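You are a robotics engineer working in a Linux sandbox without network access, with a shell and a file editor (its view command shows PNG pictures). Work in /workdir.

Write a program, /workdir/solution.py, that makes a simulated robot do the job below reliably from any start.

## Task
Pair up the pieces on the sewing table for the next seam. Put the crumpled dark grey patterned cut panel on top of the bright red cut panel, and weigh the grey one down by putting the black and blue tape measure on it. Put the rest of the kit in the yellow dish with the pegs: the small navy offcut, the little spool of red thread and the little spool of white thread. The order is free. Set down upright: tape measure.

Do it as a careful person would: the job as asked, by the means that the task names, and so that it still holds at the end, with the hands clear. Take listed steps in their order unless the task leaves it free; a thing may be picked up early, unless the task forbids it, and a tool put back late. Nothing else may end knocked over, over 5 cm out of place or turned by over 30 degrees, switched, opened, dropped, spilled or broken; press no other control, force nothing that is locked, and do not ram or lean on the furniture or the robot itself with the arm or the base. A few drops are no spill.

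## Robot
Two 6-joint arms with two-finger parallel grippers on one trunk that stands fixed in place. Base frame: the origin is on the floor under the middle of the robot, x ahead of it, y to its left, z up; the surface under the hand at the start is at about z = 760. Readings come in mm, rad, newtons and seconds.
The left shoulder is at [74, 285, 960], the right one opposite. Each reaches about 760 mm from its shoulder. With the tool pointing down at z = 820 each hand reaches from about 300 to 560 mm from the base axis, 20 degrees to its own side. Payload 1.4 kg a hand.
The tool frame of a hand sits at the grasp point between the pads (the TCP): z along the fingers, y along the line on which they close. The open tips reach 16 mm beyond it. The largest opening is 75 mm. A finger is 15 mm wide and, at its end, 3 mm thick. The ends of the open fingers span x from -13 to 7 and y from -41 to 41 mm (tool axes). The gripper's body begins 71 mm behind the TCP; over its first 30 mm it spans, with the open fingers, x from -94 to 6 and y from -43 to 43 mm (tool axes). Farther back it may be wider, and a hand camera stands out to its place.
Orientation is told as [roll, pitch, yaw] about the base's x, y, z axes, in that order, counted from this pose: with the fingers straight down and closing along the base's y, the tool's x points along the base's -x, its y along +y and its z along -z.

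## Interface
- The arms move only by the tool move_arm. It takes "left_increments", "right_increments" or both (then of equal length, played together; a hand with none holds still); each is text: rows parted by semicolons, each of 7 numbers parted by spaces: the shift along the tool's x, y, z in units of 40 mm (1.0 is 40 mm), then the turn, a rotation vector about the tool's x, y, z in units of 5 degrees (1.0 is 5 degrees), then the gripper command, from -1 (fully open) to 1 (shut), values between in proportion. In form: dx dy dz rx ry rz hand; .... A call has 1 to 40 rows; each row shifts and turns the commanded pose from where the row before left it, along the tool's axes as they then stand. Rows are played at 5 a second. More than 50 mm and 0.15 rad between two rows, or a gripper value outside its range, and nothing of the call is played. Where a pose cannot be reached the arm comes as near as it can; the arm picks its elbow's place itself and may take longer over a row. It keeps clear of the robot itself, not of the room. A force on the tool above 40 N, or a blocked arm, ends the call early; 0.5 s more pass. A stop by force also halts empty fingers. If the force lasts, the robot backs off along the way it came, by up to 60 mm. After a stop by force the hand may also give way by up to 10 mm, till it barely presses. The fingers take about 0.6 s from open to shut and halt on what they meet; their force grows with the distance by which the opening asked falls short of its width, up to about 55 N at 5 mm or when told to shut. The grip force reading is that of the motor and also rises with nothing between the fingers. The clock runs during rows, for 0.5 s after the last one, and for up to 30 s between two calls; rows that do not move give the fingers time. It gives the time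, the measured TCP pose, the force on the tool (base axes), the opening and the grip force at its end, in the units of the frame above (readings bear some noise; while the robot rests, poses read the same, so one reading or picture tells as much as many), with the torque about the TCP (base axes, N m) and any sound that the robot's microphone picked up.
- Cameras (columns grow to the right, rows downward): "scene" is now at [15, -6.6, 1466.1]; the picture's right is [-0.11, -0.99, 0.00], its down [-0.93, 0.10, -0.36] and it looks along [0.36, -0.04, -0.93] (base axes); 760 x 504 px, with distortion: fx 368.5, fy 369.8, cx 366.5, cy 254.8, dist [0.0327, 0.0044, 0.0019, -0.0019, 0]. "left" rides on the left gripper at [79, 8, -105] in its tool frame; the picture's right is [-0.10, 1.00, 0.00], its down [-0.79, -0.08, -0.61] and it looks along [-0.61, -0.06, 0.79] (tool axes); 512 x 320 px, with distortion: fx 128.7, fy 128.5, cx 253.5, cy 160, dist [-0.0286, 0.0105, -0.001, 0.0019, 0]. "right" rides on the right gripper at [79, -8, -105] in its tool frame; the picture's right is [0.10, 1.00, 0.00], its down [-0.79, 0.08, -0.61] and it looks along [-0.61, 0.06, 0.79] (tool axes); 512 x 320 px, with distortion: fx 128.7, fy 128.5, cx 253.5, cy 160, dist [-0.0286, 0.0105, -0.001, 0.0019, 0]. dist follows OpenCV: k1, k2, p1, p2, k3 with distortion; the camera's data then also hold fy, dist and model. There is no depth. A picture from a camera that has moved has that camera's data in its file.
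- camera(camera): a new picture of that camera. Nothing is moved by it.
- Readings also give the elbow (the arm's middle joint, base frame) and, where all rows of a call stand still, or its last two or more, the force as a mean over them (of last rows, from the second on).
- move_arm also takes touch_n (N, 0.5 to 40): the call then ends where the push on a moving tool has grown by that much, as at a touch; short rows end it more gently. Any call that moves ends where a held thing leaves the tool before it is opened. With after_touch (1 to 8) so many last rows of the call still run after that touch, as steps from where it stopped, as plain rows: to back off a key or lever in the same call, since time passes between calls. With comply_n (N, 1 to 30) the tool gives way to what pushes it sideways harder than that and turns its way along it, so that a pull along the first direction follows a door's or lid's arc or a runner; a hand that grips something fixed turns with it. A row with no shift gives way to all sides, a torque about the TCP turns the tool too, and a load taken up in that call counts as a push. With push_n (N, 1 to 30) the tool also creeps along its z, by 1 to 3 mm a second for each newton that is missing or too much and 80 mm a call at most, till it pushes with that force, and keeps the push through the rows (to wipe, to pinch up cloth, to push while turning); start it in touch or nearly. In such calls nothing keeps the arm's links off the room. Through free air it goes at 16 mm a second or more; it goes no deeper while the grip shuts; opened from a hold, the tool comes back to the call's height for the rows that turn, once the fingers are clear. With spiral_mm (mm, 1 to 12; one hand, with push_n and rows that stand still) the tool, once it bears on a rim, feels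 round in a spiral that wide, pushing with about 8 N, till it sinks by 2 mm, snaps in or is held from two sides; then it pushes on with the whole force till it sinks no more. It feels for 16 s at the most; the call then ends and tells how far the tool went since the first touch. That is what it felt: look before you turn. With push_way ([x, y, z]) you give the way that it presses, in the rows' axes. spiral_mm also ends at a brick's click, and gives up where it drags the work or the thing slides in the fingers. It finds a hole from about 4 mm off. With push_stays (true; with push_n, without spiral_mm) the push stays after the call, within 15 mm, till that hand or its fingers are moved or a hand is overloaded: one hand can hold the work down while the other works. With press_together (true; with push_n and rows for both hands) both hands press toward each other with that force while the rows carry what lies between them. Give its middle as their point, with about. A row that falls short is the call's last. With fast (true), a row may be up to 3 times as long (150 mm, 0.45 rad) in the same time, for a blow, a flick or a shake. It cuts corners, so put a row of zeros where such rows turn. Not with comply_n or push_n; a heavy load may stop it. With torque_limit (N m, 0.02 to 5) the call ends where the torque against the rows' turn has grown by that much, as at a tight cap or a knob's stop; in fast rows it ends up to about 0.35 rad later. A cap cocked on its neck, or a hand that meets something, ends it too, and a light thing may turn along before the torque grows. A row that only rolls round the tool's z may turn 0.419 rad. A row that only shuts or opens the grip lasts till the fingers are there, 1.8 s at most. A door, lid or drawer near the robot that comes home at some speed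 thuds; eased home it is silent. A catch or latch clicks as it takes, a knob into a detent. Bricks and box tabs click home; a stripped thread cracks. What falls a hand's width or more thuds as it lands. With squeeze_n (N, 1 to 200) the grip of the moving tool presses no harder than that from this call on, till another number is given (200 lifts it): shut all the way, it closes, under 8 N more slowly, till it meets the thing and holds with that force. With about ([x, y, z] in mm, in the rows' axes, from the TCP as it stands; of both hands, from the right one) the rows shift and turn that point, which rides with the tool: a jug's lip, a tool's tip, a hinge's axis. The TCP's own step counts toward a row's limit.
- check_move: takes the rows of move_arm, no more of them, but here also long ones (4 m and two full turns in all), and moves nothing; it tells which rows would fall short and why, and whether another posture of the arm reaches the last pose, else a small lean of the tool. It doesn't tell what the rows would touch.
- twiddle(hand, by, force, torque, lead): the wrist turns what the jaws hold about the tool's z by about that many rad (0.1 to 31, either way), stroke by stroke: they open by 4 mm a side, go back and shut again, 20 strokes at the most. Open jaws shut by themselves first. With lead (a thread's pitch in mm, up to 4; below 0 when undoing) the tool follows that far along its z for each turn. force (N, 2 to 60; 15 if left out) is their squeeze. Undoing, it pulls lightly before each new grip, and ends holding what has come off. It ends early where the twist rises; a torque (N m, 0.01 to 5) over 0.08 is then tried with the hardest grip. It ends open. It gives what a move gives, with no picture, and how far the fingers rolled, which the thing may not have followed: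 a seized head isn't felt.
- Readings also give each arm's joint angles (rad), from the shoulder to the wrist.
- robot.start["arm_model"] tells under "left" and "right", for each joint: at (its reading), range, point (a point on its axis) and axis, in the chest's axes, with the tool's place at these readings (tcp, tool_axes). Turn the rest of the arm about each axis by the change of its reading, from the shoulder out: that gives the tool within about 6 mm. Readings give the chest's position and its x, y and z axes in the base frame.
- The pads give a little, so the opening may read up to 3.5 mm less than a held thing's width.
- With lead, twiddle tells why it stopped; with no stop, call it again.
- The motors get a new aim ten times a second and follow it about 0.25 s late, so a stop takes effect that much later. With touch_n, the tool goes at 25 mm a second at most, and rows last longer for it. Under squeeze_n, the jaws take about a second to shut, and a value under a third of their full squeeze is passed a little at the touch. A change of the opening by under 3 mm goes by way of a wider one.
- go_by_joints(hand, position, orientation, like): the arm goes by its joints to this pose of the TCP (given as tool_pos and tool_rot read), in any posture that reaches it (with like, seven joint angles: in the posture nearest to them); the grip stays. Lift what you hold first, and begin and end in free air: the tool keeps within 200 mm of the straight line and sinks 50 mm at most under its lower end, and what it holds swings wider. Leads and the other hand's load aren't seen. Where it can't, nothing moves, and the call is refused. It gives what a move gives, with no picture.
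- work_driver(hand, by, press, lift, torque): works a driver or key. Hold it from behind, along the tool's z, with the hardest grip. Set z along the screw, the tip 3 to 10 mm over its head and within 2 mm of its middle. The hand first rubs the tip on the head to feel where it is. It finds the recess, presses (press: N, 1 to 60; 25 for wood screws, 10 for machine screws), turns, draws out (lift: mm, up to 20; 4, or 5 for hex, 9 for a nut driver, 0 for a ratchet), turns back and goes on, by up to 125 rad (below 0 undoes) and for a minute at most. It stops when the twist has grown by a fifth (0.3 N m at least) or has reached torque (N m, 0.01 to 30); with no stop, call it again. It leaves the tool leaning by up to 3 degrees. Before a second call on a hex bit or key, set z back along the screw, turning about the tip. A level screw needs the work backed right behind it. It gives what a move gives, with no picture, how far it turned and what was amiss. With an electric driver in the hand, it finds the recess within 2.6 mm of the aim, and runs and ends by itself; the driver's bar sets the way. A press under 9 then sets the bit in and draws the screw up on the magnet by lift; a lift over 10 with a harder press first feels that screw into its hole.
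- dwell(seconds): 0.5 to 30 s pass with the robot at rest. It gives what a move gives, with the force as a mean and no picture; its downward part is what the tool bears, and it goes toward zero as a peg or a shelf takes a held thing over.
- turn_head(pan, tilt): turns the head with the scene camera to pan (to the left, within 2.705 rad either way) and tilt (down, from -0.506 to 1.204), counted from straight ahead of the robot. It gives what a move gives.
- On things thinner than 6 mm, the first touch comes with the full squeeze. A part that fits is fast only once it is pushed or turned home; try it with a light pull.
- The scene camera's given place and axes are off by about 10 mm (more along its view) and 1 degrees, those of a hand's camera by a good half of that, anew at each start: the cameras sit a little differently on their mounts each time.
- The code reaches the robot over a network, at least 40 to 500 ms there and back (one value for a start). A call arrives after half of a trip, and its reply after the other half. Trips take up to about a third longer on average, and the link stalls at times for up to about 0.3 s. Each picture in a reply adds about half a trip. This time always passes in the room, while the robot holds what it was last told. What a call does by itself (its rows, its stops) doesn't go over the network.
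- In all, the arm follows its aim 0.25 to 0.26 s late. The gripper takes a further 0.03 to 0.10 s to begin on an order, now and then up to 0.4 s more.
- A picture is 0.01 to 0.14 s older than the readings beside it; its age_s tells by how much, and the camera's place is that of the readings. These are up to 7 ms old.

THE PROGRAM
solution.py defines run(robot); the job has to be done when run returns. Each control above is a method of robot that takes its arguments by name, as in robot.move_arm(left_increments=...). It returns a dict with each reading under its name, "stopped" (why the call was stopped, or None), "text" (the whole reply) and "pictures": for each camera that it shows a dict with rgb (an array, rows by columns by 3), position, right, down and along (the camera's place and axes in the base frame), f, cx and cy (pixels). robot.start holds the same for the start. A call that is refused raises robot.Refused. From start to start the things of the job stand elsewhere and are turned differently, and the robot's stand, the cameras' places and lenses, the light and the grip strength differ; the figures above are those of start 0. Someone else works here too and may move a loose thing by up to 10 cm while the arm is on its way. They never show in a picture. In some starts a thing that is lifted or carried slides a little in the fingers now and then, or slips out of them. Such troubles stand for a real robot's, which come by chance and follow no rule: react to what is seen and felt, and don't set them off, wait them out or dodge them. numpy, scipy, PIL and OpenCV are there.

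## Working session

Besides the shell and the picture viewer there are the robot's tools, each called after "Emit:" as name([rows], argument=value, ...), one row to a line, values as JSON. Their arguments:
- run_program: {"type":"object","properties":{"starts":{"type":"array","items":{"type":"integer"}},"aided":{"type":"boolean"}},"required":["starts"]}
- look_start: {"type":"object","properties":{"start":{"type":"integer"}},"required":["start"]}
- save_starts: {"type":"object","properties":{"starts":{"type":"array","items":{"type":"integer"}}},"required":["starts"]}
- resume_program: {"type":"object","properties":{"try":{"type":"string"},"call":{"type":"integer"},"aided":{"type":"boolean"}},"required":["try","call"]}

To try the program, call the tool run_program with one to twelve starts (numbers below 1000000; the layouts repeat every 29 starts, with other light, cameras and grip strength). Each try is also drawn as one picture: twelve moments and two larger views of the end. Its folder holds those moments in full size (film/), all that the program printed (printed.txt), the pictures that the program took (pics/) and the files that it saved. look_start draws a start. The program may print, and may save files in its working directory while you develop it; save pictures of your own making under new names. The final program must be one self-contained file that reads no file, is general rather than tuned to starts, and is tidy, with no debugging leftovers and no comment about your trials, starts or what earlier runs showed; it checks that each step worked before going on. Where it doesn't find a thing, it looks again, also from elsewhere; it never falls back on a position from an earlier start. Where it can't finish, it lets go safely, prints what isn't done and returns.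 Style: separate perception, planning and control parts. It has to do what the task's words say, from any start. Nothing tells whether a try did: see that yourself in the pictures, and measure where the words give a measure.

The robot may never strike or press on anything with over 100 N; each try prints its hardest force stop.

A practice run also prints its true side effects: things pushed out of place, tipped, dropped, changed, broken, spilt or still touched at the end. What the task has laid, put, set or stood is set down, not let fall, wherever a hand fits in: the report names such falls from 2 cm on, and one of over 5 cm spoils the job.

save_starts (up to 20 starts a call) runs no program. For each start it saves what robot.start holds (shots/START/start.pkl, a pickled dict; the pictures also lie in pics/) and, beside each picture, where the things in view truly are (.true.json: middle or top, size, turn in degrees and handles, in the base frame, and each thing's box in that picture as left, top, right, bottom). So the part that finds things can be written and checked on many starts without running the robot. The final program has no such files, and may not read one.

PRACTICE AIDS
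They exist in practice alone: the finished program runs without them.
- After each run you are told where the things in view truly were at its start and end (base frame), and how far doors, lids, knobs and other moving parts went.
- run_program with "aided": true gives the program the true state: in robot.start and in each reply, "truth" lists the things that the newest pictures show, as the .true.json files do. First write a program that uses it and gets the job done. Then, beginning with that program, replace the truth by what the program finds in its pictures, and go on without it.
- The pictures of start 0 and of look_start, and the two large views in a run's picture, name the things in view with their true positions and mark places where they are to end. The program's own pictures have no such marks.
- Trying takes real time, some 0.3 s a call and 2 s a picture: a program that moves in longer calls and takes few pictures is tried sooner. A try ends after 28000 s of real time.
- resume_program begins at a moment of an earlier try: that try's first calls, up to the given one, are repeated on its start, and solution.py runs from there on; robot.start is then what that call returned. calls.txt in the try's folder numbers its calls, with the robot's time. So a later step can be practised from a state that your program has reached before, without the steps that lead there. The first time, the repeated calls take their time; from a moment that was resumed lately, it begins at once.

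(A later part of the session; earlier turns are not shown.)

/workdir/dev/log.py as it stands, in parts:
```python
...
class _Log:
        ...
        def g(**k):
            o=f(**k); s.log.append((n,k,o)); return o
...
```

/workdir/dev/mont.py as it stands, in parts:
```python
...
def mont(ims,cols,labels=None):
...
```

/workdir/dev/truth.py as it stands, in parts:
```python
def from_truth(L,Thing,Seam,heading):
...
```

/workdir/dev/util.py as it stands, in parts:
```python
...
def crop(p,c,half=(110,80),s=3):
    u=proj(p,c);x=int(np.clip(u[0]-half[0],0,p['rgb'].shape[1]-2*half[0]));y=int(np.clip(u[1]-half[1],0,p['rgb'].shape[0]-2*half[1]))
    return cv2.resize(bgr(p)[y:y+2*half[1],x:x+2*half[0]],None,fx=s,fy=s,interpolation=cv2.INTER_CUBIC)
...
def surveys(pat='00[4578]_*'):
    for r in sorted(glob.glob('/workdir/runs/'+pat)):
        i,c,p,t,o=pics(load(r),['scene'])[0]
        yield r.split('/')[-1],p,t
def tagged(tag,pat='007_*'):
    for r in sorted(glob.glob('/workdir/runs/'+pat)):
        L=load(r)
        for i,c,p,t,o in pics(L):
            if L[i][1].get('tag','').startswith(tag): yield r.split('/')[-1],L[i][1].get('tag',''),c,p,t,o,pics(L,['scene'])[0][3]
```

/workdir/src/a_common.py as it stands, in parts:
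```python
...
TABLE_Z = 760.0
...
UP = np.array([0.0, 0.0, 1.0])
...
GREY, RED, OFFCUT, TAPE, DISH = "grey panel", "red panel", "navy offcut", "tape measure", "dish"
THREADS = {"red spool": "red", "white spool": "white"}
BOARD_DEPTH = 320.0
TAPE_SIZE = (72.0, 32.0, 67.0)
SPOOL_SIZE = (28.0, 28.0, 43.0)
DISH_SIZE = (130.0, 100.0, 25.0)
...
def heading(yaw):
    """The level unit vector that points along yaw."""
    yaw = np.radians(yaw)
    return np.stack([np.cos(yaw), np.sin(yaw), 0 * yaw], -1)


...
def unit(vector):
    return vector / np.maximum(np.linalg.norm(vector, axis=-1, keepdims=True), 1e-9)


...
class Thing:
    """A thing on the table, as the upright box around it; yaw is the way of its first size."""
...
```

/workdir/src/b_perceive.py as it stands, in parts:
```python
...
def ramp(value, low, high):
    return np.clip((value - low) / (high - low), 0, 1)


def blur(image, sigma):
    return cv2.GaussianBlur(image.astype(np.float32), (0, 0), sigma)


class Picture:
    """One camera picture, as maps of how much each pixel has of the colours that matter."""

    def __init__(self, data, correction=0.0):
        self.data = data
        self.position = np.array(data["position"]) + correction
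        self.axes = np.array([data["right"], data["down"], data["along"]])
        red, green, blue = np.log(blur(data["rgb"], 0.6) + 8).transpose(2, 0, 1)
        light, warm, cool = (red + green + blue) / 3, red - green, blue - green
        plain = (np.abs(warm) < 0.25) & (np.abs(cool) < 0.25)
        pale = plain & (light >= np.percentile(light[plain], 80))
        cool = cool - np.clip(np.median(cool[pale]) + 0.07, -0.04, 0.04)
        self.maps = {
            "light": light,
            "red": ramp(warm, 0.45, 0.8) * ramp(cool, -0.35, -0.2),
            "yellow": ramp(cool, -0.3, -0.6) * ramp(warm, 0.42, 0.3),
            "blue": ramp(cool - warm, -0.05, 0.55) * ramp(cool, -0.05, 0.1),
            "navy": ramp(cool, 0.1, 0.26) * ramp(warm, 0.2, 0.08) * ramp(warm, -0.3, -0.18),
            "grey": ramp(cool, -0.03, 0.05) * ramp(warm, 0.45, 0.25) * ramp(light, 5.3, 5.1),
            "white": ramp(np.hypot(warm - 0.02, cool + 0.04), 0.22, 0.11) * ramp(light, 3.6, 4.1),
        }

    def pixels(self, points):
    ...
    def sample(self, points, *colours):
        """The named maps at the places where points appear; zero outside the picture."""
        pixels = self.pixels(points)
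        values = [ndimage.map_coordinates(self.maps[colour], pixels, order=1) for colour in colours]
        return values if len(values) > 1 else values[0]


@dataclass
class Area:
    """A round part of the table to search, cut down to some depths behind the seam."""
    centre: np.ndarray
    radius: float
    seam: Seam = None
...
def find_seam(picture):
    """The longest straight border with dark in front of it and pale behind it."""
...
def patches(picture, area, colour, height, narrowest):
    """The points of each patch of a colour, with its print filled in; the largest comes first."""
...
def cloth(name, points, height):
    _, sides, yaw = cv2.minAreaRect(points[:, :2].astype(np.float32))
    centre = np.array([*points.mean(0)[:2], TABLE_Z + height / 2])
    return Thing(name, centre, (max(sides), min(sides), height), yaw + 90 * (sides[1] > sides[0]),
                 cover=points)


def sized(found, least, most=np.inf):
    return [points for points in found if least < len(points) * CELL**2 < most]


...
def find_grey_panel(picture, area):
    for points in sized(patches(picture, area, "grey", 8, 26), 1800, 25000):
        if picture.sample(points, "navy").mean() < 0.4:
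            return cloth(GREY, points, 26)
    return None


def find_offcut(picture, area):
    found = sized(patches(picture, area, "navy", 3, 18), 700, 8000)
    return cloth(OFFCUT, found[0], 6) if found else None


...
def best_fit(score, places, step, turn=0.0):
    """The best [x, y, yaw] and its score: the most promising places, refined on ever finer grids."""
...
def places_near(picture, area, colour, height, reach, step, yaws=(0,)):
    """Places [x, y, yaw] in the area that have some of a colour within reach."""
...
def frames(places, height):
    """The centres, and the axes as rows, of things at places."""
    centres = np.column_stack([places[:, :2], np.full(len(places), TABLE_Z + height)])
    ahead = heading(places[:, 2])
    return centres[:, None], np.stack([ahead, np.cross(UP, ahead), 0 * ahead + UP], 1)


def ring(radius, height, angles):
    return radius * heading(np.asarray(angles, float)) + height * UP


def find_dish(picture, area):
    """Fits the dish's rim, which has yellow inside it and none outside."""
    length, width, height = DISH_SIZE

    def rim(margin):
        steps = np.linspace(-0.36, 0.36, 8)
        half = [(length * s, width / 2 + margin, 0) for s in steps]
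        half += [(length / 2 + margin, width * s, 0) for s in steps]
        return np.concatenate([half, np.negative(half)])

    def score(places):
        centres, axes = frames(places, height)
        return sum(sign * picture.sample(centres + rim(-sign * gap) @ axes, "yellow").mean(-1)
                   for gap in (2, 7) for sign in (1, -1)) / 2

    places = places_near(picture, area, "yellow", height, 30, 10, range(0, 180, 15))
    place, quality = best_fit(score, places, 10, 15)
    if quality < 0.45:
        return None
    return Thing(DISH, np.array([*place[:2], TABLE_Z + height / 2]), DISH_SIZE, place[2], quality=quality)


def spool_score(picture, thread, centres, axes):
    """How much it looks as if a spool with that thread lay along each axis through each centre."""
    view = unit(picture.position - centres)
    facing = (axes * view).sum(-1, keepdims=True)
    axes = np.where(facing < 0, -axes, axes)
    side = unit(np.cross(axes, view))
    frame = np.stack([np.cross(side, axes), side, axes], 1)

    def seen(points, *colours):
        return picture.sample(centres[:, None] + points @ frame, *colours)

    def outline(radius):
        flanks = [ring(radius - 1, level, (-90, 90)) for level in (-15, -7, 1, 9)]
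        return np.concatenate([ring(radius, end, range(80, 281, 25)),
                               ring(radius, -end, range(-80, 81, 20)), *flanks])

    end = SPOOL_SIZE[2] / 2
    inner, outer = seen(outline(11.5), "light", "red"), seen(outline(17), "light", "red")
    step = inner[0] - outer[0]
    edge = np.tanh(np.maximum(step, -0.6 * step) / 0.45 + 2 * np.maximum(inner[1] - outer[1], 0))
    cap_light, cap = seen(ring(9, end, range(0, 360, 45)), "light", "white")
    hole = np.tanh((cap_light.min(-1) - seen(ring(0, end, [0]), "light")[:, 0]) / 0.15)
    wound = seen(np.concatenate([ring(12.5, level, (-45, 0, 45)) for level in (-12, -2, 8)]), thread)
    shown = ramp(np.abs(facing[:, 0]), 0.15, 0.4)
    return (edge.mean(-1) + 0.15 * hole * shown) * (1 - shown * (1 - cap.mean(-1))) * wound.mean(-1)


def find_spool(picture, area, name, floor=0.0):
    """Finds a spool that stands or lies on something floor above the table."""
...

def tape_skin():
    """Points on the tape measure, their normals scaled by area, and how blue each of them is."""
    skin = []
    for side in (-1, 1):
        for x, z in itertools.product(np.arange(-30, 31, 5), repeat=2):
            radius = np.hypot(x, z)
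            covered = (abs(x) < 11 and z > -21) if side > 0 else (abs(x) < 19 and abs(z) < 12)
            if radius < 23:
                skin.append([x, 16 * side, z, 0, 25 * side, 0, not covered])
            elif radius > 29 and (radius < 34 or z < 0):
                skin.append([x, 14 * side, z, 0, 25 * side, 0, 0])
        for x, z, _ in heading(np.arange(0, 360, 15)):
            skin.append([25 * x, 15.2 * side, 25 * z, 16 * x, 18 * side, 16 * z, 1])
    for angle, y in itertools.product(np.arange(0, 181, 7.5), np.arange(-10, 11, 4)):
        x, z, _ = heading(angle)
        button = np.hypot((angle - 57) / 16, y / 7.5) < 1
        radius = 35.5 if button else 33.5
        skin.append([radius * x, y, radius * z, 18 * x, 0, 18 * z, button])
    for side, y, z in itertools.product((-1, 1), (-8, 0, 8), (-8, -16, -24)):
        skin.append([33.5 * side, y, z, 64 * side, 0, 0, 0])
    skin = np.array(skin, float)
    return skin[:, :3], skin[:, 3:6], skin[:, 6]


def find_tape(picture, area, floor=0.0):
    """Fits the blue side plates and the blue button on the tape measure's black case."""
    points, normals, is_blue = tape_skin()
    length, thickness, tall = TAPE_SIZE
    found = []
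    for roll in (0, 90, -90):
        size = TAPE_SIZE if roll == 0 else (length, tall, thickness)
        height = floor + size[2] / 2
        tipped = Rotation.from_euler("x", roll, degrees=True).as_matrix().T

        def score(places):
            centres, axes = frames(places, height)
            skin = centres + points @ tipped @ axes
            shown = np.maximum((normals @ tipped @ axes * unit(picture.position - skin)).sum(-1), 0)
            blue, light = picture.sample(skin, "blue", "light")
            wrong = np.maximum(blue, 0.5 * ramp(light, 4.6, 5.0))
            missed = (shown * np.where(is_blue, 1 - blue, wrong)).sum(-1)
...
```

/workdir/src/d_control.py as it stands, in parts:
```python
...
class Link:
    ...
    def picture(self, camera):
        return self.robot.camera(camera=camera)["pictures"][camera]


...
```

```bash
cd /workdir && python - <<'E'
s=open('src/b_perceive.py').read()
a=s.index('def find_dish');b=s.index('def spool_score')
s=s[:a]+'''def find_dish(picture, area):
    """Fits the dish's outline, which has yellow inside it and none outside."""
    length, width, height = DISH_SIZE
    steps = np.linspace(-0.36, 0.36, 8)
    half = np.array([(length * s, width / 2, 0, 0, 1, 0) for s in steps]
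                    + [(length / 2, width * s, 0, 1, 0, 0) for s in steps])
    rim, outward = np.split(np.concatenate([half, -half]), 2, axis=1)

    def score(places):
        centres, axes = frames(places, height)
        points, normals = centres + rim @ axes, outward @ axes
        wall_shows = (normals * (picture.position - points)).sum(-1, keepdims=True) > 0
        points = points - wall_shows * 0.4 * height * UP
        return sum(sign * picture.sample(points + gap * normals, "yellow").mean(-1)
                   for gap, sign in ((-5, 1), (0, 1), (4, -1), (9, -1))) / 2

    places = places_near(picture, area, "yellow", height, 30, 10, range(0, 180, 15))
    place, quality = best_fit(score, places, 10, 15)
    if quality < 0.45:
        return None
    return Thing(DISH, np.array([*place[:2], TABLE_Z + height / 2]), DISH_SIZE, place[2], quality=quality)


'''+s[b:]
a=s.index('def tape_skin')
s=s[:a]+'''def tape_skin():
    """Points on the tape measure, from its hub; their normals, scaled by area; which are blue."""
    skin = []
    for side in (-1, 1):
        for x, z in itertools.product(np.arange(-20, 21, 5), repeat=2):
            covered = abs(x) < 11 if side > 0 else (abs(x) < 19 and abs(z) < 12)
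            if np.hypot(x, z) < 23:
                skin.append([x, 17.3 * side, z, 0, 25 * side, 0, not covered])
        for x, z, _ in heading(np.arange(0, 360, 15)):
            skin.append([25.5 * x, 16.5 * side, 25.5 * z, 18 * x, 16 * side, 18 * z, True])
            skin.append([30.5 * x, 15 * side, 30.5 * z, 0, 30 * side, 0, False])
    for angle, y in itertools.product(np.arange(-40, 221, 7.5), np.arange(-10, 11, 4)):
        x, z, _ = heading(angle)
        button = np.hypot((angle - 53) / 18, y / 8.5) < 1
        radius = 34.5 if button else 32.5
        skin.append([radius * x, y, radius * z, 17 * x, 0, 17 * z, button])
    skin = np.array(skin, float)
    return skin[:, :3], skin[:, 3:6], skin[:, 6]


def find_tape(picture, area, floor=0.0):
    """Fits the blue side plates and the blue button on the tape measure's black case."""
    points, normals, is_blue = tape_skin()
    length, thickness, tall = TAPE_SIZE
    found = []
    for roll in (0, 90, -90):
        size = TAPE_SIZE if roll == 0 else (length, tall, thickness)
        height = floor + size[2] / 2
        tipped = Rotation.from_euler("x", roll, degrees=True).as_matrix().T

        def score(places):
            centres, axes = frames(places, height)
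            skin = centres + points @ tipped @ axes
            view = unit(picture.position - centres) @ axes.transpose(0, 2, 1)
            shown = np.maximum(view[:, 0] @ (normals @ tipped).T, 0)
            blue, light = picture.sample(skin, "blue", "light")
            wrong = np.maximum(blue, 0.5 * ramp(light, 4.6, 5.0))
            missed = (shown * np.where(is_blue, 1 - blue, wrong)).sum(-1)
            met = (shown * is_blue * blue).sum(-1)
            return met / (met + missed + 30)

        places = places_near(picture, area, "blue", height + 16, 22, 6, range(0, 360, 24))
        place, quality = best_fit(score, places, 6, 24)
        if quality > 0.2:
            found.append(Thing(TAPE, np.array([*place[:2], TABLE_Z + height]), size, place[2], roll == 0,
                               quality))
    return max(found, key=lambda tape: tape.quality, default=None)
'''
s=s.replace('''        self.maps = {
''','''        navy = ramp(cool, 0.1, 0.26) * ramp(warm, 0.2, 0.08) * ramp(warm, -0.3, -0.18)
        self.maps = {
''').replace('''"navy": ramp(cool, 0.1, 0.26) * ramp(warm, 0.2, 0.08) * ramp(warm, -0.3, -0.18),''','''"navy": navy,''')
s=s.replace('''ramp(cool, -0.05, 0.1),''','''ramp(cool, -0.05, 0.1) * ~broad(navy > 0.7),''')
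s=s.replace('''class Picture:''','''def broad(mask):
    """The pixels in and beside those parts of a mask that are more than a blurred border."""
    return ndimage.distance_transform_edt(ndimage.distance_transform_edt(mask) < 4.5) < 9


class Picture:''')
open('src/b_perceive.py','w').write(s)
s=open('src/a_common.py').read()
s=s.replace('TAPE_SIZE = (72.0, 32.0, 67.0)','TAPE_SIZE = (76.0, 35.0, 65.0)')
open('src/a_common.py','w').write(s)
E
python -m dev.t_scene | cut -c1-3,52-; cat > dev/t_hand.py <<'E'
from dev.t_scene import *
for nm in ('tape','red spool','white spool','dish','offcut','grey'):
  last=None
  for r,tag,c,p,t,o,t0 in tagged(nm):
    T,seam=from_truth(t0,S.Thing,S.Seam,S.heading);P=S.Picture(p);A=S.Area(T[nm].centre,140,seam)
    f={'tape':lambda:S.find_tape(P,A),'dish':lambda:S.find_dish(P,A),'offcut':lambda:S.find_offcut(P,A),'grey':lambda:S.find_grey_panel(P,S.Area(T[nm].centre,160))}.get(nm,lambda:S.find_spool(P,A,nm))()
    if r!=last: print('\n',nm[:5],r[9:].ljust(2),end=': ');last=r
    print(d(f,T[nm],360 if nm=='tape' else 180),end='')
E
python -m dev.t_hand; grep -v '^   T' runs/008_start3/trace.txt | sed -n 5,48p
```

```text
0    4 -11 y   0 q0.76   T   7 -10 y   4 q0.59   R   5 -12 y   0 q0.83   W   4 -11 y   0 q1.14  
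1   8  18 y   0 q0.88   T   7  13 y  -0 q0.58   R   7  16 y   0 q0.74   W   7  16 y   0 q0.76  
13   15 y   2 q0.71   T   8  12 y   3 q0.51   R  13  12 y   0 q0.61   W  12  16 y   0 q1.06  
2  .] D -16   0 y  -2 q0.81   T -13  -0 y  -1 q0.56   R -12  -2 y   0 q0.69   W -13  -2 y   0 q1.14  
21   6  12 y   0 q0.76   T   8  10 y   1 q0.55   R   9  13 y   0 q0.75   W   9  14 y   0 q1.09  
5   -2   4 y   2 q0.69   T  -2   5 y  -6 q0.35   R   4   3 y   0 q0.67   W   7   0 y   0 q1.10  
8  ] D -12   6 y   2 q0.71   T -12   4 y   2 q0.51   R -13   5 y   0 q0.63   W -13   8 y   0 q1.05  
9  4.] D -14   8 y   0 q0.80   T -15   8 y  -1 q0.59   R -12   8 y   0 q0.73   W -15   9 y   0 q0.73  
3  -2 y   0 q0.60   T  -8   1 y-101 q0.53L  R   6  -2 y   0 q0.59   W   8  -1 y   0 q0.75  
4    7  10 y   0 q0.88   T   8   5 y  -3 q0.58   R   6   7 y   0 q0.79   W   6  11 y   0 q1.13  
6  -8  15 y   0 q0.70   T  -6  14 y   2 q0.48   R  -9  14 y   0 q0.88   W  -9  14 y   0 q1.12  
[2.

 tape 13:   9  -1 y  -7 q0.46    6  -9 y -11 q0.48    8 -30 y  -9 q0.43  
 tape 2 : NONE                  NONE                   -9   4 y   7 q0.32  
 tape 21:   8   3 y  -1 q0.43   11  -0 y   1 q0.37    5   2 y   1 q0.39  
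 tape 5 : NONE                  NONE                    2   5 y   5 q0.43  
 tape 8 : -37 -12 y-163 q0.27  -33 -14 y-152 q0.27   -7 -15 y   5 q0.39  
 tape 9 :   5   7 y   2 q0.51    3   8 y   5 q0.50   -0   6 y   5 q0.43  
 red s 13: NONE                  NONE                   -7   4 y   0 q0.41  
 red s 2 :   1   5 y   0 q0.54   -1   6 y   0 q0.51   10  18 y   0 q0.58  
 red s 21:  10  12 y   0 q0.53   10  12 y   0 q0.64   10  11 y   0 q0.47  
 red s 5 :  -3   6 y   0 q0.72   -2   5 y   0 q0.80   -1   4 y   0 q0.83  
 red s 8 :  14   4 y   0 q0.78   16  12 y   0 q0.66   21  20 y   0 q0.42  
 red s 9 :   8  -1 y   0 q0.49    8  -1 y   0 q0.77    5  -1 y   0 q0.62  
 white 13:   5   2 y   0 q1.11    5   1 y   0 q1.11    8  -1 y   0 q0.77  
 white 2 :  -0  -5 y   0 q1.12    0  -5 y   0 q1.13    0  -3 y   0 q0.89  
 white 21:   9  10 y   0 q0.90   11  13 y   0 q0.69   15 127 y -22 q0.63L 
 white 5 :  -1   7 y   0 q1.13    1   7 y   0 q1.13    4   7 y   0 q0.78  
 white 8 :  -3  -7 y   0 q1.11   -0  -8 y   0 q1.09    7 -12 y -33 q0.77L 
 white 9 :  18   0 y   0 q0.80   18   0 y   0 q0.70   14  12 y  52 q0.81L 
 dish 13:   4   3 y  -4 q0.79    4   4 y  -5 q0.80    2   2 y  -4 q0.71  
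 dish 2 :   0  -4 y  -2 q0.84   -1  -2 y  -2 q0.86   -3  -1 y  -2 q0.80  
 dish 21:   2   6 y  -1 q0.82    2   3 y  -2 q0.81    2   1 y   0 q0.67  
 dish 5 :  -6   4 y   2 q0.86   -6   4 y   0 q0.89   -5   4 y   0 q0.83  
 dish 8 :  -3  -4 y   5 q0.71   -4  -2 y   3 q0.69   -3  -2 y   4 q0.61  
 dish 9 :  10   0 y   0 q0.85    8  -0 y   2 q0.87    4  -3 y   2 q0.75  
 offcu 13:  -3  10 y   0 q1.00   -3   9 y   0 q1.00   -2   8 y  -3 q1.00  
 offcu 2 :   0   5 y   0 q1.00   -2   5 y   0 q1.00   -3   5 y   0 q1.00  
 offcu 21:  -4  11 y  -2 q1.00   -3  10 y   0 q1.00   -3  10 y   0 q1.00  
 offcu 5 :  -6   3 y   0 q1.00   -5   4 y   0 q1.00   -4   4 y   0 q1.00  
 offcu 8 :  -0   1 y   0 q1.00    2   1 y   4 q1.00    3   1 y   4 q1.00  
 offcu 9 :   9  10 y   0 q1.00    6   9 y   0 q1.00    4   8 y   0 q1.00  
 grey 13:  -1  -6 y   0 q1.00    1  -9 y   0 q1.00   -2  -9 y  -4 q1.00  
 grey 2 : -10   1 y   0 q1.00   -9   4 y   0 q1.00  -15   4 y   0 q1.00  
 grey 21: -16  -3 y   0 q1.00  -16  -4 y  -6 q1.00  -17  -6 y  -3 q1.00  
 grey 5 : -18  -6 y  -8 q1.00  -16  -4 y   0 q1.00  -21  -2 y   0 q1.00  
 grey 8 : -14  -2 y   0 q1.00  -11   0 y   0 q1.00  -13   1 y   0 q1.00  
 grey 9 : -21  -1 y  -3 q1.00  -22   1 y   0 q1.00  -20  -3 y  -8 q1.00  7 r [ 337.8 -195.   783.     0.     5.     0. ] [1.9 2.6 2.8] [-0.5  0.1  2.3] 41.9 0.1
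9 r [ 337.8 -195.   778.     0.     5.     0. ] [1.4 2.9 2.9] [ 1.3 -0.2  0.1] 41.9 0.1
10 r [ 337.8 -195.   773.     0.     5.     0. ] [2.2 2.9 3.7] [-1.1 -0.2  2.2] 41.9 0.1
11 r [ 337.8 -195.   768.     0.     5.     0. ] [2.4 2.8 8.3] [-4.2 -2.1  7.1] 41.9 0.0
12 r [ 337.8 -195.   760.     0.     5.     0. ] [ 2.6  2.9 16. ] [-4.5 -1.  13.2] 41.9 0.1
13 r [ 337.8 -195.   760.     0.     5.     0. ] [ 6.9  4.9 15.7] [-1.5  0.1 13.5] 1.9 54.1
15 r [ 340. -193.  836.    0.    5.    0.] [-2.7 -0.2 -3. ] [-0.6 -0.1 -3.4] 1.9 54.0
17 r [ 348. -310.  844.    0.    5.    0.] [-3.2  0.1 -2.6] [-0.7  1.6 -1.3] 1.9 54.3
19 r [ 348. -310.  799.    0.    5.    0.] [ 2.6 -0.1  1.8] [-0.1  0.3  1.9] 1.9 54.0
20 r [ 345.7 -309.9  797.4    0.     5.     0. ] [1.8 0.6 0.8] [-0.2  0.1  1.3] 1.9 54.2
22 r [ 345.7 -309.9  797.4    0.     5.     0. ] [1.6 0.6 0.8] [-1.  -0.5  0.9] 34.9 0.1
23 r [ 348. -310.  869.    0.    5.    0.] [-0.8  1.4 -3.3] [-0.1  0.5 -2.8] 34.9 0.0
25 r [ 463.9 -312.9  860.    -1.8    5.     0. ] [1.7 1.2 3. ] [-8.1  0.7  0.1] 59.8 0.1
26 r [ 467.  -313.   790.    -1.8    5.     0. ] [4.6 0.9 5. ] [ 0.  -0.4  1.7] 59.8 0.1
27 r [ 462.9 -313.8  785.5   -1.8    5.     0. ] [2.5 1.5 1.9] [1.3 0.1 0.8] 59.8 0.0
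28 r [ 464.3 -314.4  787.8   -1.8    5.     0. ] [ 0.9  3.3 -0.1] [0.9 0.2 0.1] 59.8 0.1
29 r [ 464.3 -314.4  787.8   -1.8    5.     0. ] [ 0.9  2.4 -0. ] [-0.3  0.6  0.4] 25.6 21.2
30 r [ 463.9 -312.9  860.    -1.8    5.     0. ] [-3.4  1.1 -8.3] [ 0.  -0.2 -2.3] 25.6 20.6
32 r [ 361.  -355.   851.8  -10.4    5.     0. ] [ 2.5 -0.7 -0.1] [ 5.  -1.2 -0.4] 25.6 21.7
34 r [ 361.  -355.   808.8  -10.4    5.     0. ] [ 3.1 -1.3  3.9] [0.1 0.8 1.4] 25.6 21.3
35 r [ 358.2 -353.8  805.3  -10.4    5.     0. ] [ 1.7 -0.9  2.5] [-1.7 -0.5  0.7] 25.6 21.1
36 r [ 358.2 -353.8  802.3  -10.4    5.     0. ] [ 2.  -1.5  3.1] [-2.1  0.8  1.8] 25.6 21.5
37 r [ 358.2 -353.8  799.3  -10.4    5.     0. ] [ 2.7 -0.8  3.3] [ 0.7 -0.8  0.8] 25.6 21.4
38 r [ 358.2 -353.8  796.3  -10.4    5.     0. ] [ 2.4 -0.5  4.8] [0.1 0.1 3.4] 25.6 21.1
39 r [ 358.2 -353.8  793.3  -10.4    5.     0. ] [ 2.5 -0.6  7.6] [0.4 0.1 4.7] 25.6 21.3
41 r [ 358.2 -353.8  793.3  -10.4    5.     0. ] [ 2.3 -0.7  8.1] [1.  0.1 0.7] 42.6 0.2
42 r [ 358.  -354.5  871.8  -10.4    5.     0. ] [-2.3  1.5 -4.9] [-3.5  0.9 -2.1] 42.6 0.0
44 r [ 516.2 -306.7  860.    -0.8   30.     0. ] [-3.3 -2.5  0.1] [-6.3 -1.1 -0.4] 60.5 0.1
45 r [ 535.  -307.   790.    -0.8   30.     0. ] [-3.3  0.1  0.6] [-1.4 -1.2  0.8] 60.5 0.1
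46 r [ 538.  -307.1  789.5   -0.8   30.     0. ] [-2.8  0.4  1.4] [-3.8 -0.3  1.1] 60.5 0.1
47 r [ 538.  -307.1  789.5   -0.8   30.     0. ] [-2.   0.1  1.7] [-2.8 -0.2  1.7] 26.2 21.2
48 r [ 516.2 -306.7  860.    -0.8   30.     0. ] [-0.3 -0.1 -5.4] [ 2.8 -0.5 -1.7] 26.2 21.8
50 r [ 335.  -325.   855.2  -50.2   30.     0. ] [ 2.3  4.5 -2.4] [ 0.9 -1.4 -1.5] 26.2 20.8
52 r [ 335.  -325.   812.2  -50.2   30.     0. ] [1.4 3.2 0.3] [-1.3  1.3  1.7] 26.2 20.9
53 r [ 333.7 -327.9  811.9  -50.2   30.     0. ] [ 1.7  2.8 -0. ] [0.8 0.9 1. ] 26.2 21.3
54 r [ 333.7 -327.9  808.9  -50.2   30.     0. ] [2.  2.8 2.4] [0.  0.8 1.5] 26.2 21.5
56 r [ 333.7 -327.9  808.9  -50.2   30.     0. ] [0.9 2.8 0.7] [-1.3  1.3  0.8] 42.2 0.1
57 r [ 323.  -310.6  875.2  -50.2   30.     0. ] [-3.7  0.5 -4. ] [-0.1 -2.3 -1.8] 42.2 0.1
59 r [ 101.7 -536.4  975.   -80.     0.     0. ] [2.3 3.6 1.4] [-0.3  3.9 -2.4] 42.2 0.1
```

```bash
cd /workdir && rm -f view/a.png; python -c "
from dev.util import *
import dev.S as S
from dev.layouts import from_truth
np.set_printoptions(precision=2)
ims=[]
for r,tag,c,p,t,o,t0 in list(tagged('tape 90'))+list(tagged('red spool 90'))[:1]:
    T,seam=from_truth(t0,S.Thing,S.Seam,S.heading);c=T[tag[:-3]].centre
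    P=S.Picture(p);col=[np.uint8(255*(crop(p,c,(35,40),2.5)/255)**.7)]
    for m in (('blue','navy') if 'tape' in tag else ('red','white')):
        q=dict(p);q['rgb']=np.uint8(255*P.maps[m])[...,None].repeat(3,2);col.append(crop(q,c,(35,40),2.5))
    ims.append(np.vstack(col))
    x=np.log(S.blur(crop(p,c,(16,25),1),1.5)+8);cool=x[...,0]-x[...,1];warm=x[...,2]-x[...,1];k=cool.argmax()
    print(r,warm.flat[k].round(2),cool.flat[k].round(2),np.exp(x.reshape(-1,3)[k])-8)
cv2.imwrite('view/a.png',mont(ims,7))
"
```

```text
007_start13 -0.25 0.42 [120.91  76.61  58.05]
007_start2 -0.17 0.32 [79.09 55.22 45.48]
007_start21 -0.17 0.31 [78.9  56.02 46.  ]
007_start5 -0.18 0.37 [82.66 54.79 44.35]
007_start8 -0.2 0.37 [129.25  87.04  70.04]
007_start9 -0.22 0.38 [168.52 112.35  88.99]
007_start13 -0.0 -0.03 [200.72 206.21 206.19]
```

View /workdir/view/a.png

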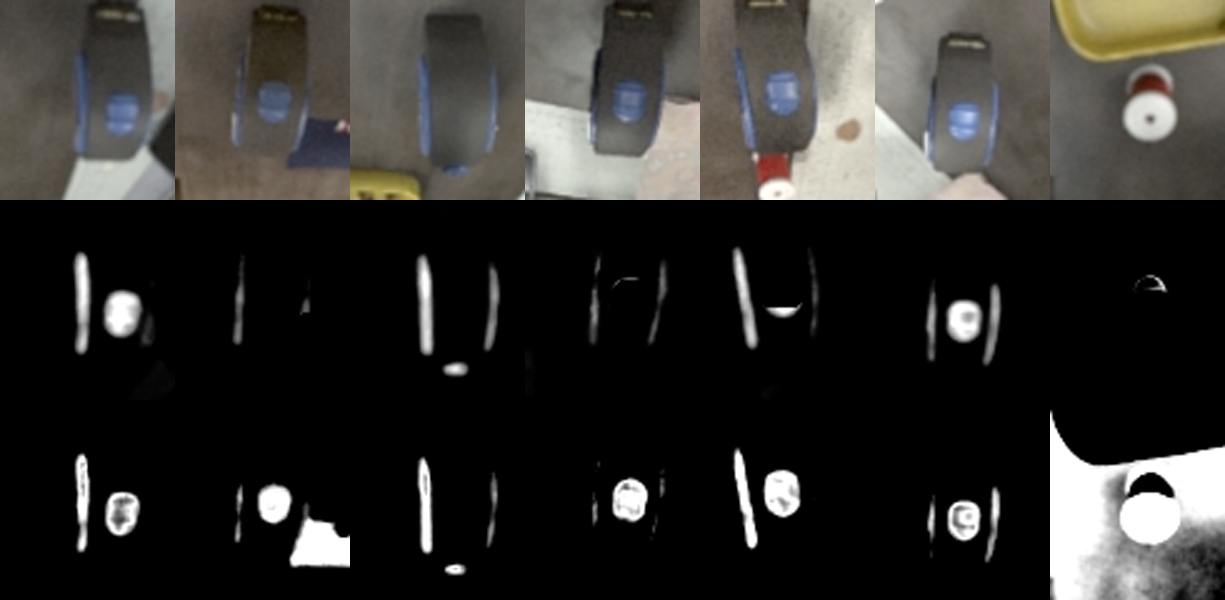

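```bash
cd /workdir && python - <<'E'
s=open('src/b_perceive.py').read()
s=s.replace('''        navy = ramp(cool, 0.1, 0.26) * ramp(warm, 0.2, 0.08) * ramp(warm, -0.3, -0.18)
''','').replace('''"navy": navy,''','''"navy": ramp(cool, 0.08, 0.24) * ramp(warm, 0.2, 0.08) * ramp(light, 4.7, 4.4),''').replace(''' * ~broad(navy > 0.7)''','')
a=s.index('def broad');b=s.index('class Picture:');s=s[:a]+s[b:]
s=s.replace('ramp(warm, 0.45, 0.8) * ramp(cool, -0.35, -0.2)','ramp(warm + 0.7 * np.minimum(cool, 0), 0.35, 0.7)')
s=s.replace('''        return values if len(values) > 1 else values[0]
''','''        return values if len(values) > 1 else values[0]

    def erase(self, colour, points):
        """Clears a map in and around the outline of the points."""
        outline = cv2.convexHull(self.pixels(points)[::-1].T.round().astype(np.int32))
        cv2.fillConvexPoly(self.maps[colour], outline, 0)
        cv2.polylines(self.maps[colour], [outline], True, 0, 7)
''')
s=s.replace('''    found = sized(patches(picture, area, "navy", 3, 18), 700, 8000)
    return cloth(OFFCUT, found[0], 6) if found else None
''','''    for points in sized(patches(picture, area, "navy", 3, 18), 1000, 8000):
        if picture.sample(points, "navy").mean() > 0.78:
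            return cloth(OFFCUT, points, 6)
    return None
''')
s=s.replace('''    points, normals, is_blue = tape_skin()
''','''    offcut = find_offcut(picture, replace(area, radius=area.radius + 90))
    if offcut and sized([offcut.cover], 1600):
        picture.erase("blue", offcut.cover)
    points, normals, is_blue = tape_skin()
''')
s=s.replace('''roll == 0,
                               quality))''','''roll == 0,
                               quality - 0.06 * (roll != 0)))''')
open('src/b_perceive.py','w').write(s)
E
python -m dev.t_scene | sed 's/.*T /T /'; python -m dev.t_hand | grep -E 'tape|red s|offcu'
```

```text
T   7 -10 y   4 q0.59   R   5 -12 y   0 q0.86   W   4 -11 y   0 q1.14  
T   7  13 y  -0 q0.58   R   7  16 y   0 q0.74   W   7  16 y   0 q0.76  
T   8  12 y   3 q0.51   R  13  12 y   0 q0.71   W  12  16 y   0 q1.06  
T -13  -0 y  -1 q0.56   R -12  -1 y   0 q0.73   W -13  -2 y   0 q1.14  
T   8  10 y   1 q0.55   R   9  13 y   0 q0.79   W   9  14 y   0 q1.09  
T  -2   5 y  -6 q0.35   R   4   3 y   0 q0.68   W   7   0 y   0 q1.10  
T -12   4 y   2 q0.51   R -13   5 y   0 q0.64   W -13   8 y   0 q1.05  
T -15   8 y  -1 q0.59   R -13   8 y   0 q0.76   W -15   9 y   0 q0.73  
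T  10   2 y  11 q0.52   R   6  -2 y   0 q0.60   W   8  -1 y   0 q0.75  
T   8   5 y  -3 q0.58   R   6   7 y   0 q0.86   W   6  11 y   0 q1.13  
T  -6  14 y   2 q0.48   R  -9  14 y   0 q0.90   W  -9  14 y   0 q1.12  
[1.4 0.3 0.1 1.2 0.3 1.2]
 tape 13:   9  -1 y  -7 q0.46   10  -9 y-180 q0.35    8 -30 y  -9 q0.43  
 tape 2 :  -4  -3 y   1 q0.38   -5  -1 y  -1 q0.32  NONE                  
 tape 21:   8   3 y  -1 q0.43   11  -0 y   1 q0.37    5   2 y   1 q0.39  
 tape 5 :  -5   5 y   1 q0.45   -3   6 y   5 q0.47    2   5 y   5 q0.43  
 tape 8 :  -8   7 y   9 q0.49   -8   2 y   4 q0.42   -7 -15 y   5 q0.39  
 tape 9 :   5   7 y   2 q0.51    3   8 y   5 q0.50   -0   6 y   5 q0.43  
 red s 13: NONE                   -6   3 y   0 q0.59   -7   4 y   0 q0.83  
 red s 2 :   0   5 y   0 q0.62   -1   6 y   0 q0.65   -1   7 y   0 q0.71  
 red s 21:  10  12 y   0 q0.85   11  12 y   0 q0.87   30  26 y   0 q0.65  
 red s 5 :  -3   7 y   0 q0.77   -2   5 y   0 q0.85   -1   5 y   0 q0.89  
 red s 8 :  13   3 y   0 q0.84   15  12 y   0 q0.80   23  25 y   0 q0.66  
 red s 9 :   8  -2 y   0 q0.51    8  -1 y   0 q0.81    5  -1 y   0 q0.63  
 offcu 13:  -3  10 y   0 q1.00   -3   9 y   0 q1.00   -2   8 y   0 q1.00  
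 offcu 2 :  -0   6 y   0 q1.00   -2   5 y   0 q1.00   -3   5 y   0 q1.00  
 offcu 21:  -4  11 y   0 q1.00   -3  10 y   0 q1.00   -3  10 y   0 q1.00  
 offcu 5 :  -6   3 y   3 q1.00   -5   4 y   0 q1.00   -3   4 y   0 q1.00  
 offcu 8 :  -0   1 y   0 q1.00    1   1 y   4 q1.00    3   1 y   4 q1.00  
 offcu 9 :   9  10 y   0 q1.00    6   9 y   0 q1.00    4   8 y   0 q1.00  
```

```bash
cd /workdir && python - <<'E'
s=open('src/b_perceive.py').read()
a=s.index('def spool_score');b=s.index('def tape_skin')
s=s[:a]+'''class SpoolView:
    """What a picture shows where spools would be, each along one of axes through one of centres."""

    END = SPOOL_SIZE[2] / 2

    def __init__(self, picture, centres, axes):
        view = unit(picture.position - centres)
        facing = (axes * view).sum(-1, keepdims=True)
        axes = np.where(facing < 0, -axes, axes)
        side = unit(np.cross(axes, view))
        self.picture, self.centres, self.facing = picture, centres[:, None], np.abs(facing[:, 0])
        self.frames = np.stack([np.cross(side, axes), side, axes], 1)

    def sample(self, points, *colours):
        return self.picture.sample(self.centres + points @ self.frames, *colours)

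    def edge(self, gap):
        """How clearly the outline stands out, between points gap inside and outside it."""
        def outline(margin):
            radius = SPOOL_SIZE[0] / 2 + margin
            flanks = [ring(radius - 1.3, level, (-90, 90)) for level in (-13, -6, 1, 8)]
            near, far = np.arange(90, 271, 22.5), np.arange(-90, 91, 22.5)
            return np.concatenate([ring(radius, self.END - margin * heading(near)[:, :1], near),
                                   ring(radius, -self.END - margin * heading(far)[:, :1], far), *flanks])

        step, red = np.subtract(*[self.sample(outline(margin), "light", "red") for margin in (-gap, gap)])
        return np.tanh(np.maximum(step, -0.6 * step) / 0.45 + 2 * np.maximum(red, 0)).mean(-1)

    def likeness(self, thread):
        cap_light, cap = self.sample(ring(9, self.END, range(0, 360, 45)), "light", "white")
        hole = np.tanh((cap_light.min(-1) - self.sample(ring(0, self.END, [0]), "light")[:, 0]) / 0.15)
        cap_shows = ramp(self.facing, 0.15, 0.4)
        red, white = self.sample(
            np.concatenate([ring(12.7, level, (-40, 0, 40)) for level in (-13, -4, 6)]), "red", "white")
        red = np.minimum(red.mean(-1) * (1.2 + 2 * ramp(self.facing, 0.9, 0.97)), 1)
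        wound = red if thread == "red" else white.mean(-1) * (1 - red)
        return (self.edge(2.5) + 0.15 * hole * cap_shows) * (1 - cap_shows * (1 - cap.mean(-1))) * wound


def find_spool(picture, area, name, floor=0.0):
    """Finds a spool that stands or lies on something floor above the table."""
    thread = THREADS[name]
    diameter, _, length = SPOOL_SIZE
    found = []
    for upright, size in ((True, SPOOL_SIZE), (False, (length, diameter, diameter))):
        height = floor + size[2] / 2

        def score(places):
            centres, axes = frames(places, height)
            return SpoolView(picture, centres[:, 0], axes[:, 2 if upright else 0]).likeness(thread)

        yaws, turn = ((0,), 0) if upright else (range(0, 180, 30), 30)
        place, quality = best_fit(score, places_near(picture, area, thread, height, 16, 4, yaws), 4, turn)
        if quality > 0.1:
            found.append(Thing(name, np.array([*place[:2], TABLE_Z + height]), size, place[2], upright,
                               quality - 0.05 * (not upright)))
    return max(found, key=lambda spool: spool.quality, default=None)


def ranged(picture, spool):
    """The spool's centre with its distance taken from its apparent size, for slanting close views."""
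    axis = UP if spool.upright else heading(spool.yaw)
    ray = unit(spool.centre - picture.position)
    side = unit(np.cross(ray, UP))
    moves = np.array(list(itertools.product(np.arange(-24, 25, 1.5), *[np.arange(-2, 2.1, 0.5)] * 2)))
    centres = spool.centre + moves @ np.array([ray, side, np.cross(ray, side)])
    strayed = (centres[:, 2] - spool.centre[2]) / 50
    return centres[(SpoolView(picture, centres, axis + 0 * centres).edge(0.7) - strayed**2).argmax()]


'''+s[b:]
open('src/b_perceive.py','w').write(s)
E
cat > dev/t_spool.py <<'E'
from dev.t_scene import *
for nm in ('red spool','white spool'):
  last=None
  for r,tag,c,p,t,o,t0 in tagged(nm):
    T,seam=from_truth(t0,S.Thing,S.Seam,S.heading);P=S.Picture(p);A=S.Area(T[nm].centre,140,seam)
    f=S.find_spool(P,A,nm)
    if r!=last: print('\n',nm[:5],r[9:].ljust(2),end=': ');last=r
    print(d(f,T[nm],180),str(S.ranged(P,f)-T[nm].centre).ljust(20),end='')
print()
class Ex(S.Area):
    def grid(s,h,st):
        p,i=super().grid(h,st);return p,i&(np.linalg.norm((p-s.ex)[...,:2],axis=-1)>s.r)
for n,p,t in surveys():
    T,seam=from_truth(t,S.Thing,S.Seam,S.heading);P=S.Picture(p);sm=S.find_seam(P);print(n[9:],end=' ')
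    for nm in ('red spool','white spool','tape'):
        F=(lambda A:S.find_spool(P,A,nm)) if nm!='tape' else lambda A:S.find_tape(P,A)
        f=F(S.Area(np.array([400,0,0.]),750,sm));A=Ex(np.array([400,0,0.]),750,sm);A.ex=f.centre;A.r=35 if nm!='tape' else 75;g=F(A)
        print('| %.2f'%f.quality,g and ('%.2f'%g.quality,g.upright,(g.centre-T['red'].centre)[:2].round().tolist()),end=' ')
    print()
E
python -m dev.t_spool
```

```text
 red s 13:  -5   2 y   0 q0.33   [-7.1 -3.3  7.5]     -7   2 y   0 q0.71   [-6.8 -1.4  5.7]     -7   4 y   0 q0.97   [-7.7  0.9  3.4]    
 red s 2 :  -1   4 y   0 q0.72   [ 1.   4.3 -2.6]     -1   5 y   0 q0.71   [ 3.7 11.1 -6.6]      0   7 y   0 q0.76   [15.5 25.  -5.3]    
 red s 21:  10  12 y   0 q0.91   [ 7.  11.   1.3]     12  13 y   0 q0.93   [4.8 7.7 3.7]        26  23 y   0 q0.78   [27.4 23.4  1.2]    
 red s 5 :  -3   8 y   0 q0.85   [-3.   6.3 -1.6]     -1   6 y   0 q0.86   [-1.9  5.3 -0.2]      0   6 y   0 q0.89   [-1.6  4.9  0.5]    
 red s 8 :  12   3 y   0 q0.90   [ 23.   15.8 -10.2]  16   8 y   0 q0.82   [19.4 14.9 -1.4]     51  72 y -26 q0.75L  [47.1 68.3 -7.9]    
 red s 9 :   9  -1 y   0 q0.74   [ 9.6 -1.6 -1. ]      9  -1 y   0 q0.98   [ 9.8 -1.3 -2.5]      6  -3 y   0 q0.73   [ 6.3 -1.7 -1.3]    
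 white 13:   5   2 y   0 q1.09   [-0.4  3.6  9.5]      5   1 y   0 q1.10   [-0.   2.5  5.9]     12  -0 y -10 q0.74L  [12.1  0.1 -7. ]    
 white 2 :  -0  -6 y   0 q1.11   [-2.8 -3.6  7.3]     -1  -5 y   0 q1.13   [-3.  -2.8  5.7]      0  -3 y   0 q0.89   [-1.9 -2.5  2.6]    
 white 21:   9  10 y   0 q0.89   [3.6 6.7 4.4]        12  14 y   0 q0.76   [3.4 7.7 3.2]         9  11 y   0 q0.72   [1.2 5.2 3.8]       
 white 5 :  -1   7 y   0 q1.13   [-4.8  8.5  8.3]      1   7 y   0 q1.13   [-3.4  8.2  6.8]      4   7 y   0 q0.76   [-1.6  6.8  3.9]    
 white 8 :  -3  -7 y   0 q1.10   [-8.1 -3.6  8.8]     -1  -8 y   0 q1.08   [-8.1 -3.7  9. ]     -2  -6 y   0 q0.77   [  2.1 -11.1  -4.1] 
 white 9 :  18   1 y   0 q0.81   [14.5  0.7  3.5]     18   0 y   0 q0.75   [12.7 -0.1  3.2]     13  12 y  52 q0.78L  [10.7 12.9 -5.2]    
0 | 0.99 ('0.59', False, [-59.0, -109.0]) | 1.14 ('0.69', False, [201.0, 148.0]) Traceback (most recent call last):
  File "<frozen runpy>", line 203, in _run_module_as_main
  File "<frozen runpy>", line 88, in _run_code
  File "/workdir/dev/t_spool.py", line 17, in <module>
    f=F(S.Area(np.array([400,0,0.]),750,sm));A=Ex(np.array([400,0,0.]),750,sm);A.ex=f.centre;A.r=35 if nm!='tape' else 75;g=F(A)
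                                                                                                                            ~^^^
  File "/workdir/dev/t_spool.py", line 16, in <lambda>
    F=(lambda A:S.find_spool(P,A,nm)) if nm!='tape' else lambda A:S.find_tape(P,A)
                                                                  ~~~~~~~~~~~^^^^^
  File "/workdir/src/b_perceive.py", line 322, in find_tape
    offcut = find_offcut(picture, replace(area, radius=area.radius + 90))
  File "/workdir/src/b_perceive.py", line 159, in find_offcut
    for points in sized(patches(picture, area, "navy", 3, 18), 1000, 8000):
                        ~~~~~~~^^^^^^^^^^^^^^^^^^^^^^^^^^^^^^
  File "/workdir/src/b_perceive.py", line 123, in patches
    points, inside = area.grid(height, CELL)
                     ~~~~~~~~~^^^^^^^^^^^^^^
  File "/workdir/dev/t_spool.py", line 12, in grid
    p,i=super().grid(h,st);return p,i&(np.linalg.norm((p-s.ex)[...,:2],axis=-1)>s.r)
                                                         ^^^^
AttributeError: 'Ex' object has no attribute 'ex'
```

```bash
cd /workdir && python - <<'E'
s=open('src/b_perceive.py').read()
a=s.index('def ranged');b=s.index('def tape_skin');s=s[:a]+s[b:]
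a=s.index('class SpoolView');b=s.index('def find_spool')
s=s[:a]+'''def spool_likeness(picture, thread, centres, axes):
    """How much it looks as if a spool of that thread lay along each axis through each centre."""
    end = SPOOL_SIZE[2] / 2
    view = unit(picture.position - centres)
    facing = (axes * view).sum(-1)
    axes, facing = np.where(facing[:, None] < 0, -axes, axes), np.abs(facing)
    side = unit(np.cross(axes, view))
    turned = np.stack([np.cross(side, axes), side, axes], 1)

    def seen(points, *colours):
        return picture.sample(centres[:, None] + points @ turned, *colours)

    def outline(margin):
        radius, arc = SPOOL_SIZE[0] / 2 + margin, np.linspace(-75, 75, 6)
        caps = ring(radius, -end - margin * heading(arc)[:, :1], arc)
        flanks = ring(radius - 1, np.linspace(-15, 15, 6)[:, None], [90])
        return np.concatenate([caps, -caps, flanks, -flanks])

    step, red = np.subtract(seen(outline(-2.5), "light", "red"), seen(outline(3), "light", "red"))
    edges = np.tanh(np.maximum(step, -0.6 * step) / 0.4 + 2 * np.maximum(red, 0))
    edges = edges.reshape(-1, 4, 6).mean(-1)
    cap_light, cap = seen(ring(9, end, range(0, 360, 45)), "light", "white")
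    hole = np.tanh((cap_light.min(-1) - seen(ring(0, end, [0]), "light")[:, 0]) / 0.15)
    cap_shows = ramp(facing, 0.15, 0.4)
    red, white = seen(np.concatenate([ring(12.7, z, (-40, 0, 40)) for z in (-13, -4, 6)]), "red", "white")
    red = np.minimum(red.mean(-1) * (1.2 + 3 * ramp(facing, 0.9, 0.97)), 1)
    wound = red if thread == "red" else white.mean(-1) * (1 - red)
    shape = 0.6 * edges.mean(-1) + 0.4 * edges[:, [0, 2, 3]].min(-1) + 0.15 * hole * cap_shows
    apart = 1 - seen(outline(7), "red").mean(-1)
    return shape * wound * apart * (1 - cap_shows * (1 - cap.mean(-1)))


'''+s[b:]
s=s.replace('SpoolView(picture, centres[:, 0], axes[:, 2 if upright else 0]).likeness(thread)','spool_likeness(picture, thread, centres[:, 0], axes[:, 2 if upright else 0])')
open('src/b_perceive.py','w').write(s)
s=open('dev/t_spool.py').read()
s=s.replace(",str(S.ranged(P,f)-T[nm].centre).ljust(20)","").replace('A.ex=f.centre;A.r=','Ex.ex=f.centre;Ex.r=')
open('dev/t_spool.py','w').write(s)
E
python -m dev.t_spool
```

```text
 red s 13:  -6  -0 y   0 q0.35   -6   2 y   0 q0.68   -7   5 y   0 q0.97  
 red s 2 :  -1   5 y   0 q0.81   -1   5 y   0 q0.77    1   7 y   0 q0.84  
 red s 21:  10  12 y   0 q0.94   13  12 y   0 q0.95   27  22 y   0 q0.88  
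 red s 5 :  -1   6 y   0 q0.98   -2   6 y   0 q0.97   -1   4 y   0 q0.97  
 red s 8 :  12   3 y   0 q0.95   13   8 y   0 q0.94   20  19 y   0 q0.85  
 red s 9 :  10  -1 y   0 q0.73    9  -2 y   0 q1.00    6  -3 y   0 q0.68  
 white 13:   5   2 y   0 q1.11    5   1 y   0 q1.12    8  -1 y   0 q0.90  
 white 2 :  -1  -6 y   0 q1.12   -1  -5 y   0 q1.13    0  -3 y   0 q0.89  
 white 21:   9  10 y   0 q1.03   12  13 y   0 q0.82   11  12 y   0 q0.78  
 white 5 :  -1   7 y   0 q1.13    1   7 y   0 q1.13    4   7 y   0 q0.86  
 white 8 :  -3  -7 y   0 q1.12   -0  -8 y   0 q1.12   -1  -7 y   0 q0.79  
 white 9 :  19   0 y   0 q0.74   14   0 y   0 q0.69   75  99 y  33 q0.82L 
0 | 1.05 ('0.31', False, [68.0, 62.0]) | 1.15 ('0.61', False, [201.0, 148.0]) | 0.59 ('0.22', True, [189.0, 76.0]) 
1 | 0.93 ('0.35', False, [74.0, 82.0]) | 0.65 ('0.59', False, [207.0, 172.0]) | 0.58 ('0.23', True, [191.0, 101.0]) 
13 | 0.92 ('0.31', False, [68.0, 77.0]) | 1.08 ('0.59', False, [197.0, 166.0]) | 0.51 None 
2 | 0.90 ('0.34', False, [53.0, 71.0]) | 1.14 ('0.61', False, [184.0, 158.0]) | 0.56 ('0.23', True, [170.0, 89.0]) 
21 | 0.93 ('0.30', False, [27.0, 83.0]) | 1.10 ('0.58', False, [-8.0, 305.0]) | 0.55 ('0.23', True, [68.0, 195.0]) 
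5 | 0.93 ('0.31', False, [56.0, 77.0]) | 1.11 ('0.59', False, [186.0, 164.0]) | 0.35 None 
8 | 0.79 ('0.29', False, [53.0, 73.0]) | 1.08 ('0.54', False, [184.0, 160.0]) | 0.51 None 
9 | 0.89 ('0.31', False, [45.0, 81.0]) | 0.63 ('0.58', True, [157.0, 169.0]) | 0.59 None 
3 | 0.80 ('0.29', False, [62.0, 83.0]) | 0.71 ('0.50', False, [196.0, 173.0]) | 0.52 None 
4 | 0.96 ('0.33', False, [71.0, 63.0]) | 1.14 ('0.58', False, [201.0, 149.0]) | 0.58 None 
6 | 1.04 ('0.25', False, [64.0, 92.0]) | 1.12 ('0.58', False, [198.0, 181.0]) | 0.48 ('0.22', True, [186.0, 107.0]) 
```

```bash
cd /workdir && rm -f view/a.png; python -c "
from dev.util import *
import dev.S as S
from dev.layouts import from_truth
ims=[]
for n,p,t in surveys():
    if n[9:] not in ('1','9','3'): continue
    T,seam=from_truth(t,S.Thing,S.Seam,S.heading);P=S.Picture(p)
    for c in [T['white spool'].centre]+([T['red'].centre+[157,169,10]] if n[9:]=='9' else []):
        q=dict(p);q['rgb']=np.uint8(255*P.maps['white'])[...,None].repeat(3,2)
        ims.append(np.vstack([crop(p,c,(25,20),6),crop(q,c,(25,20),6)]))
cv2.imwrite('view/a.png',mont(ims,4))
"
```

```text
(no output)
```

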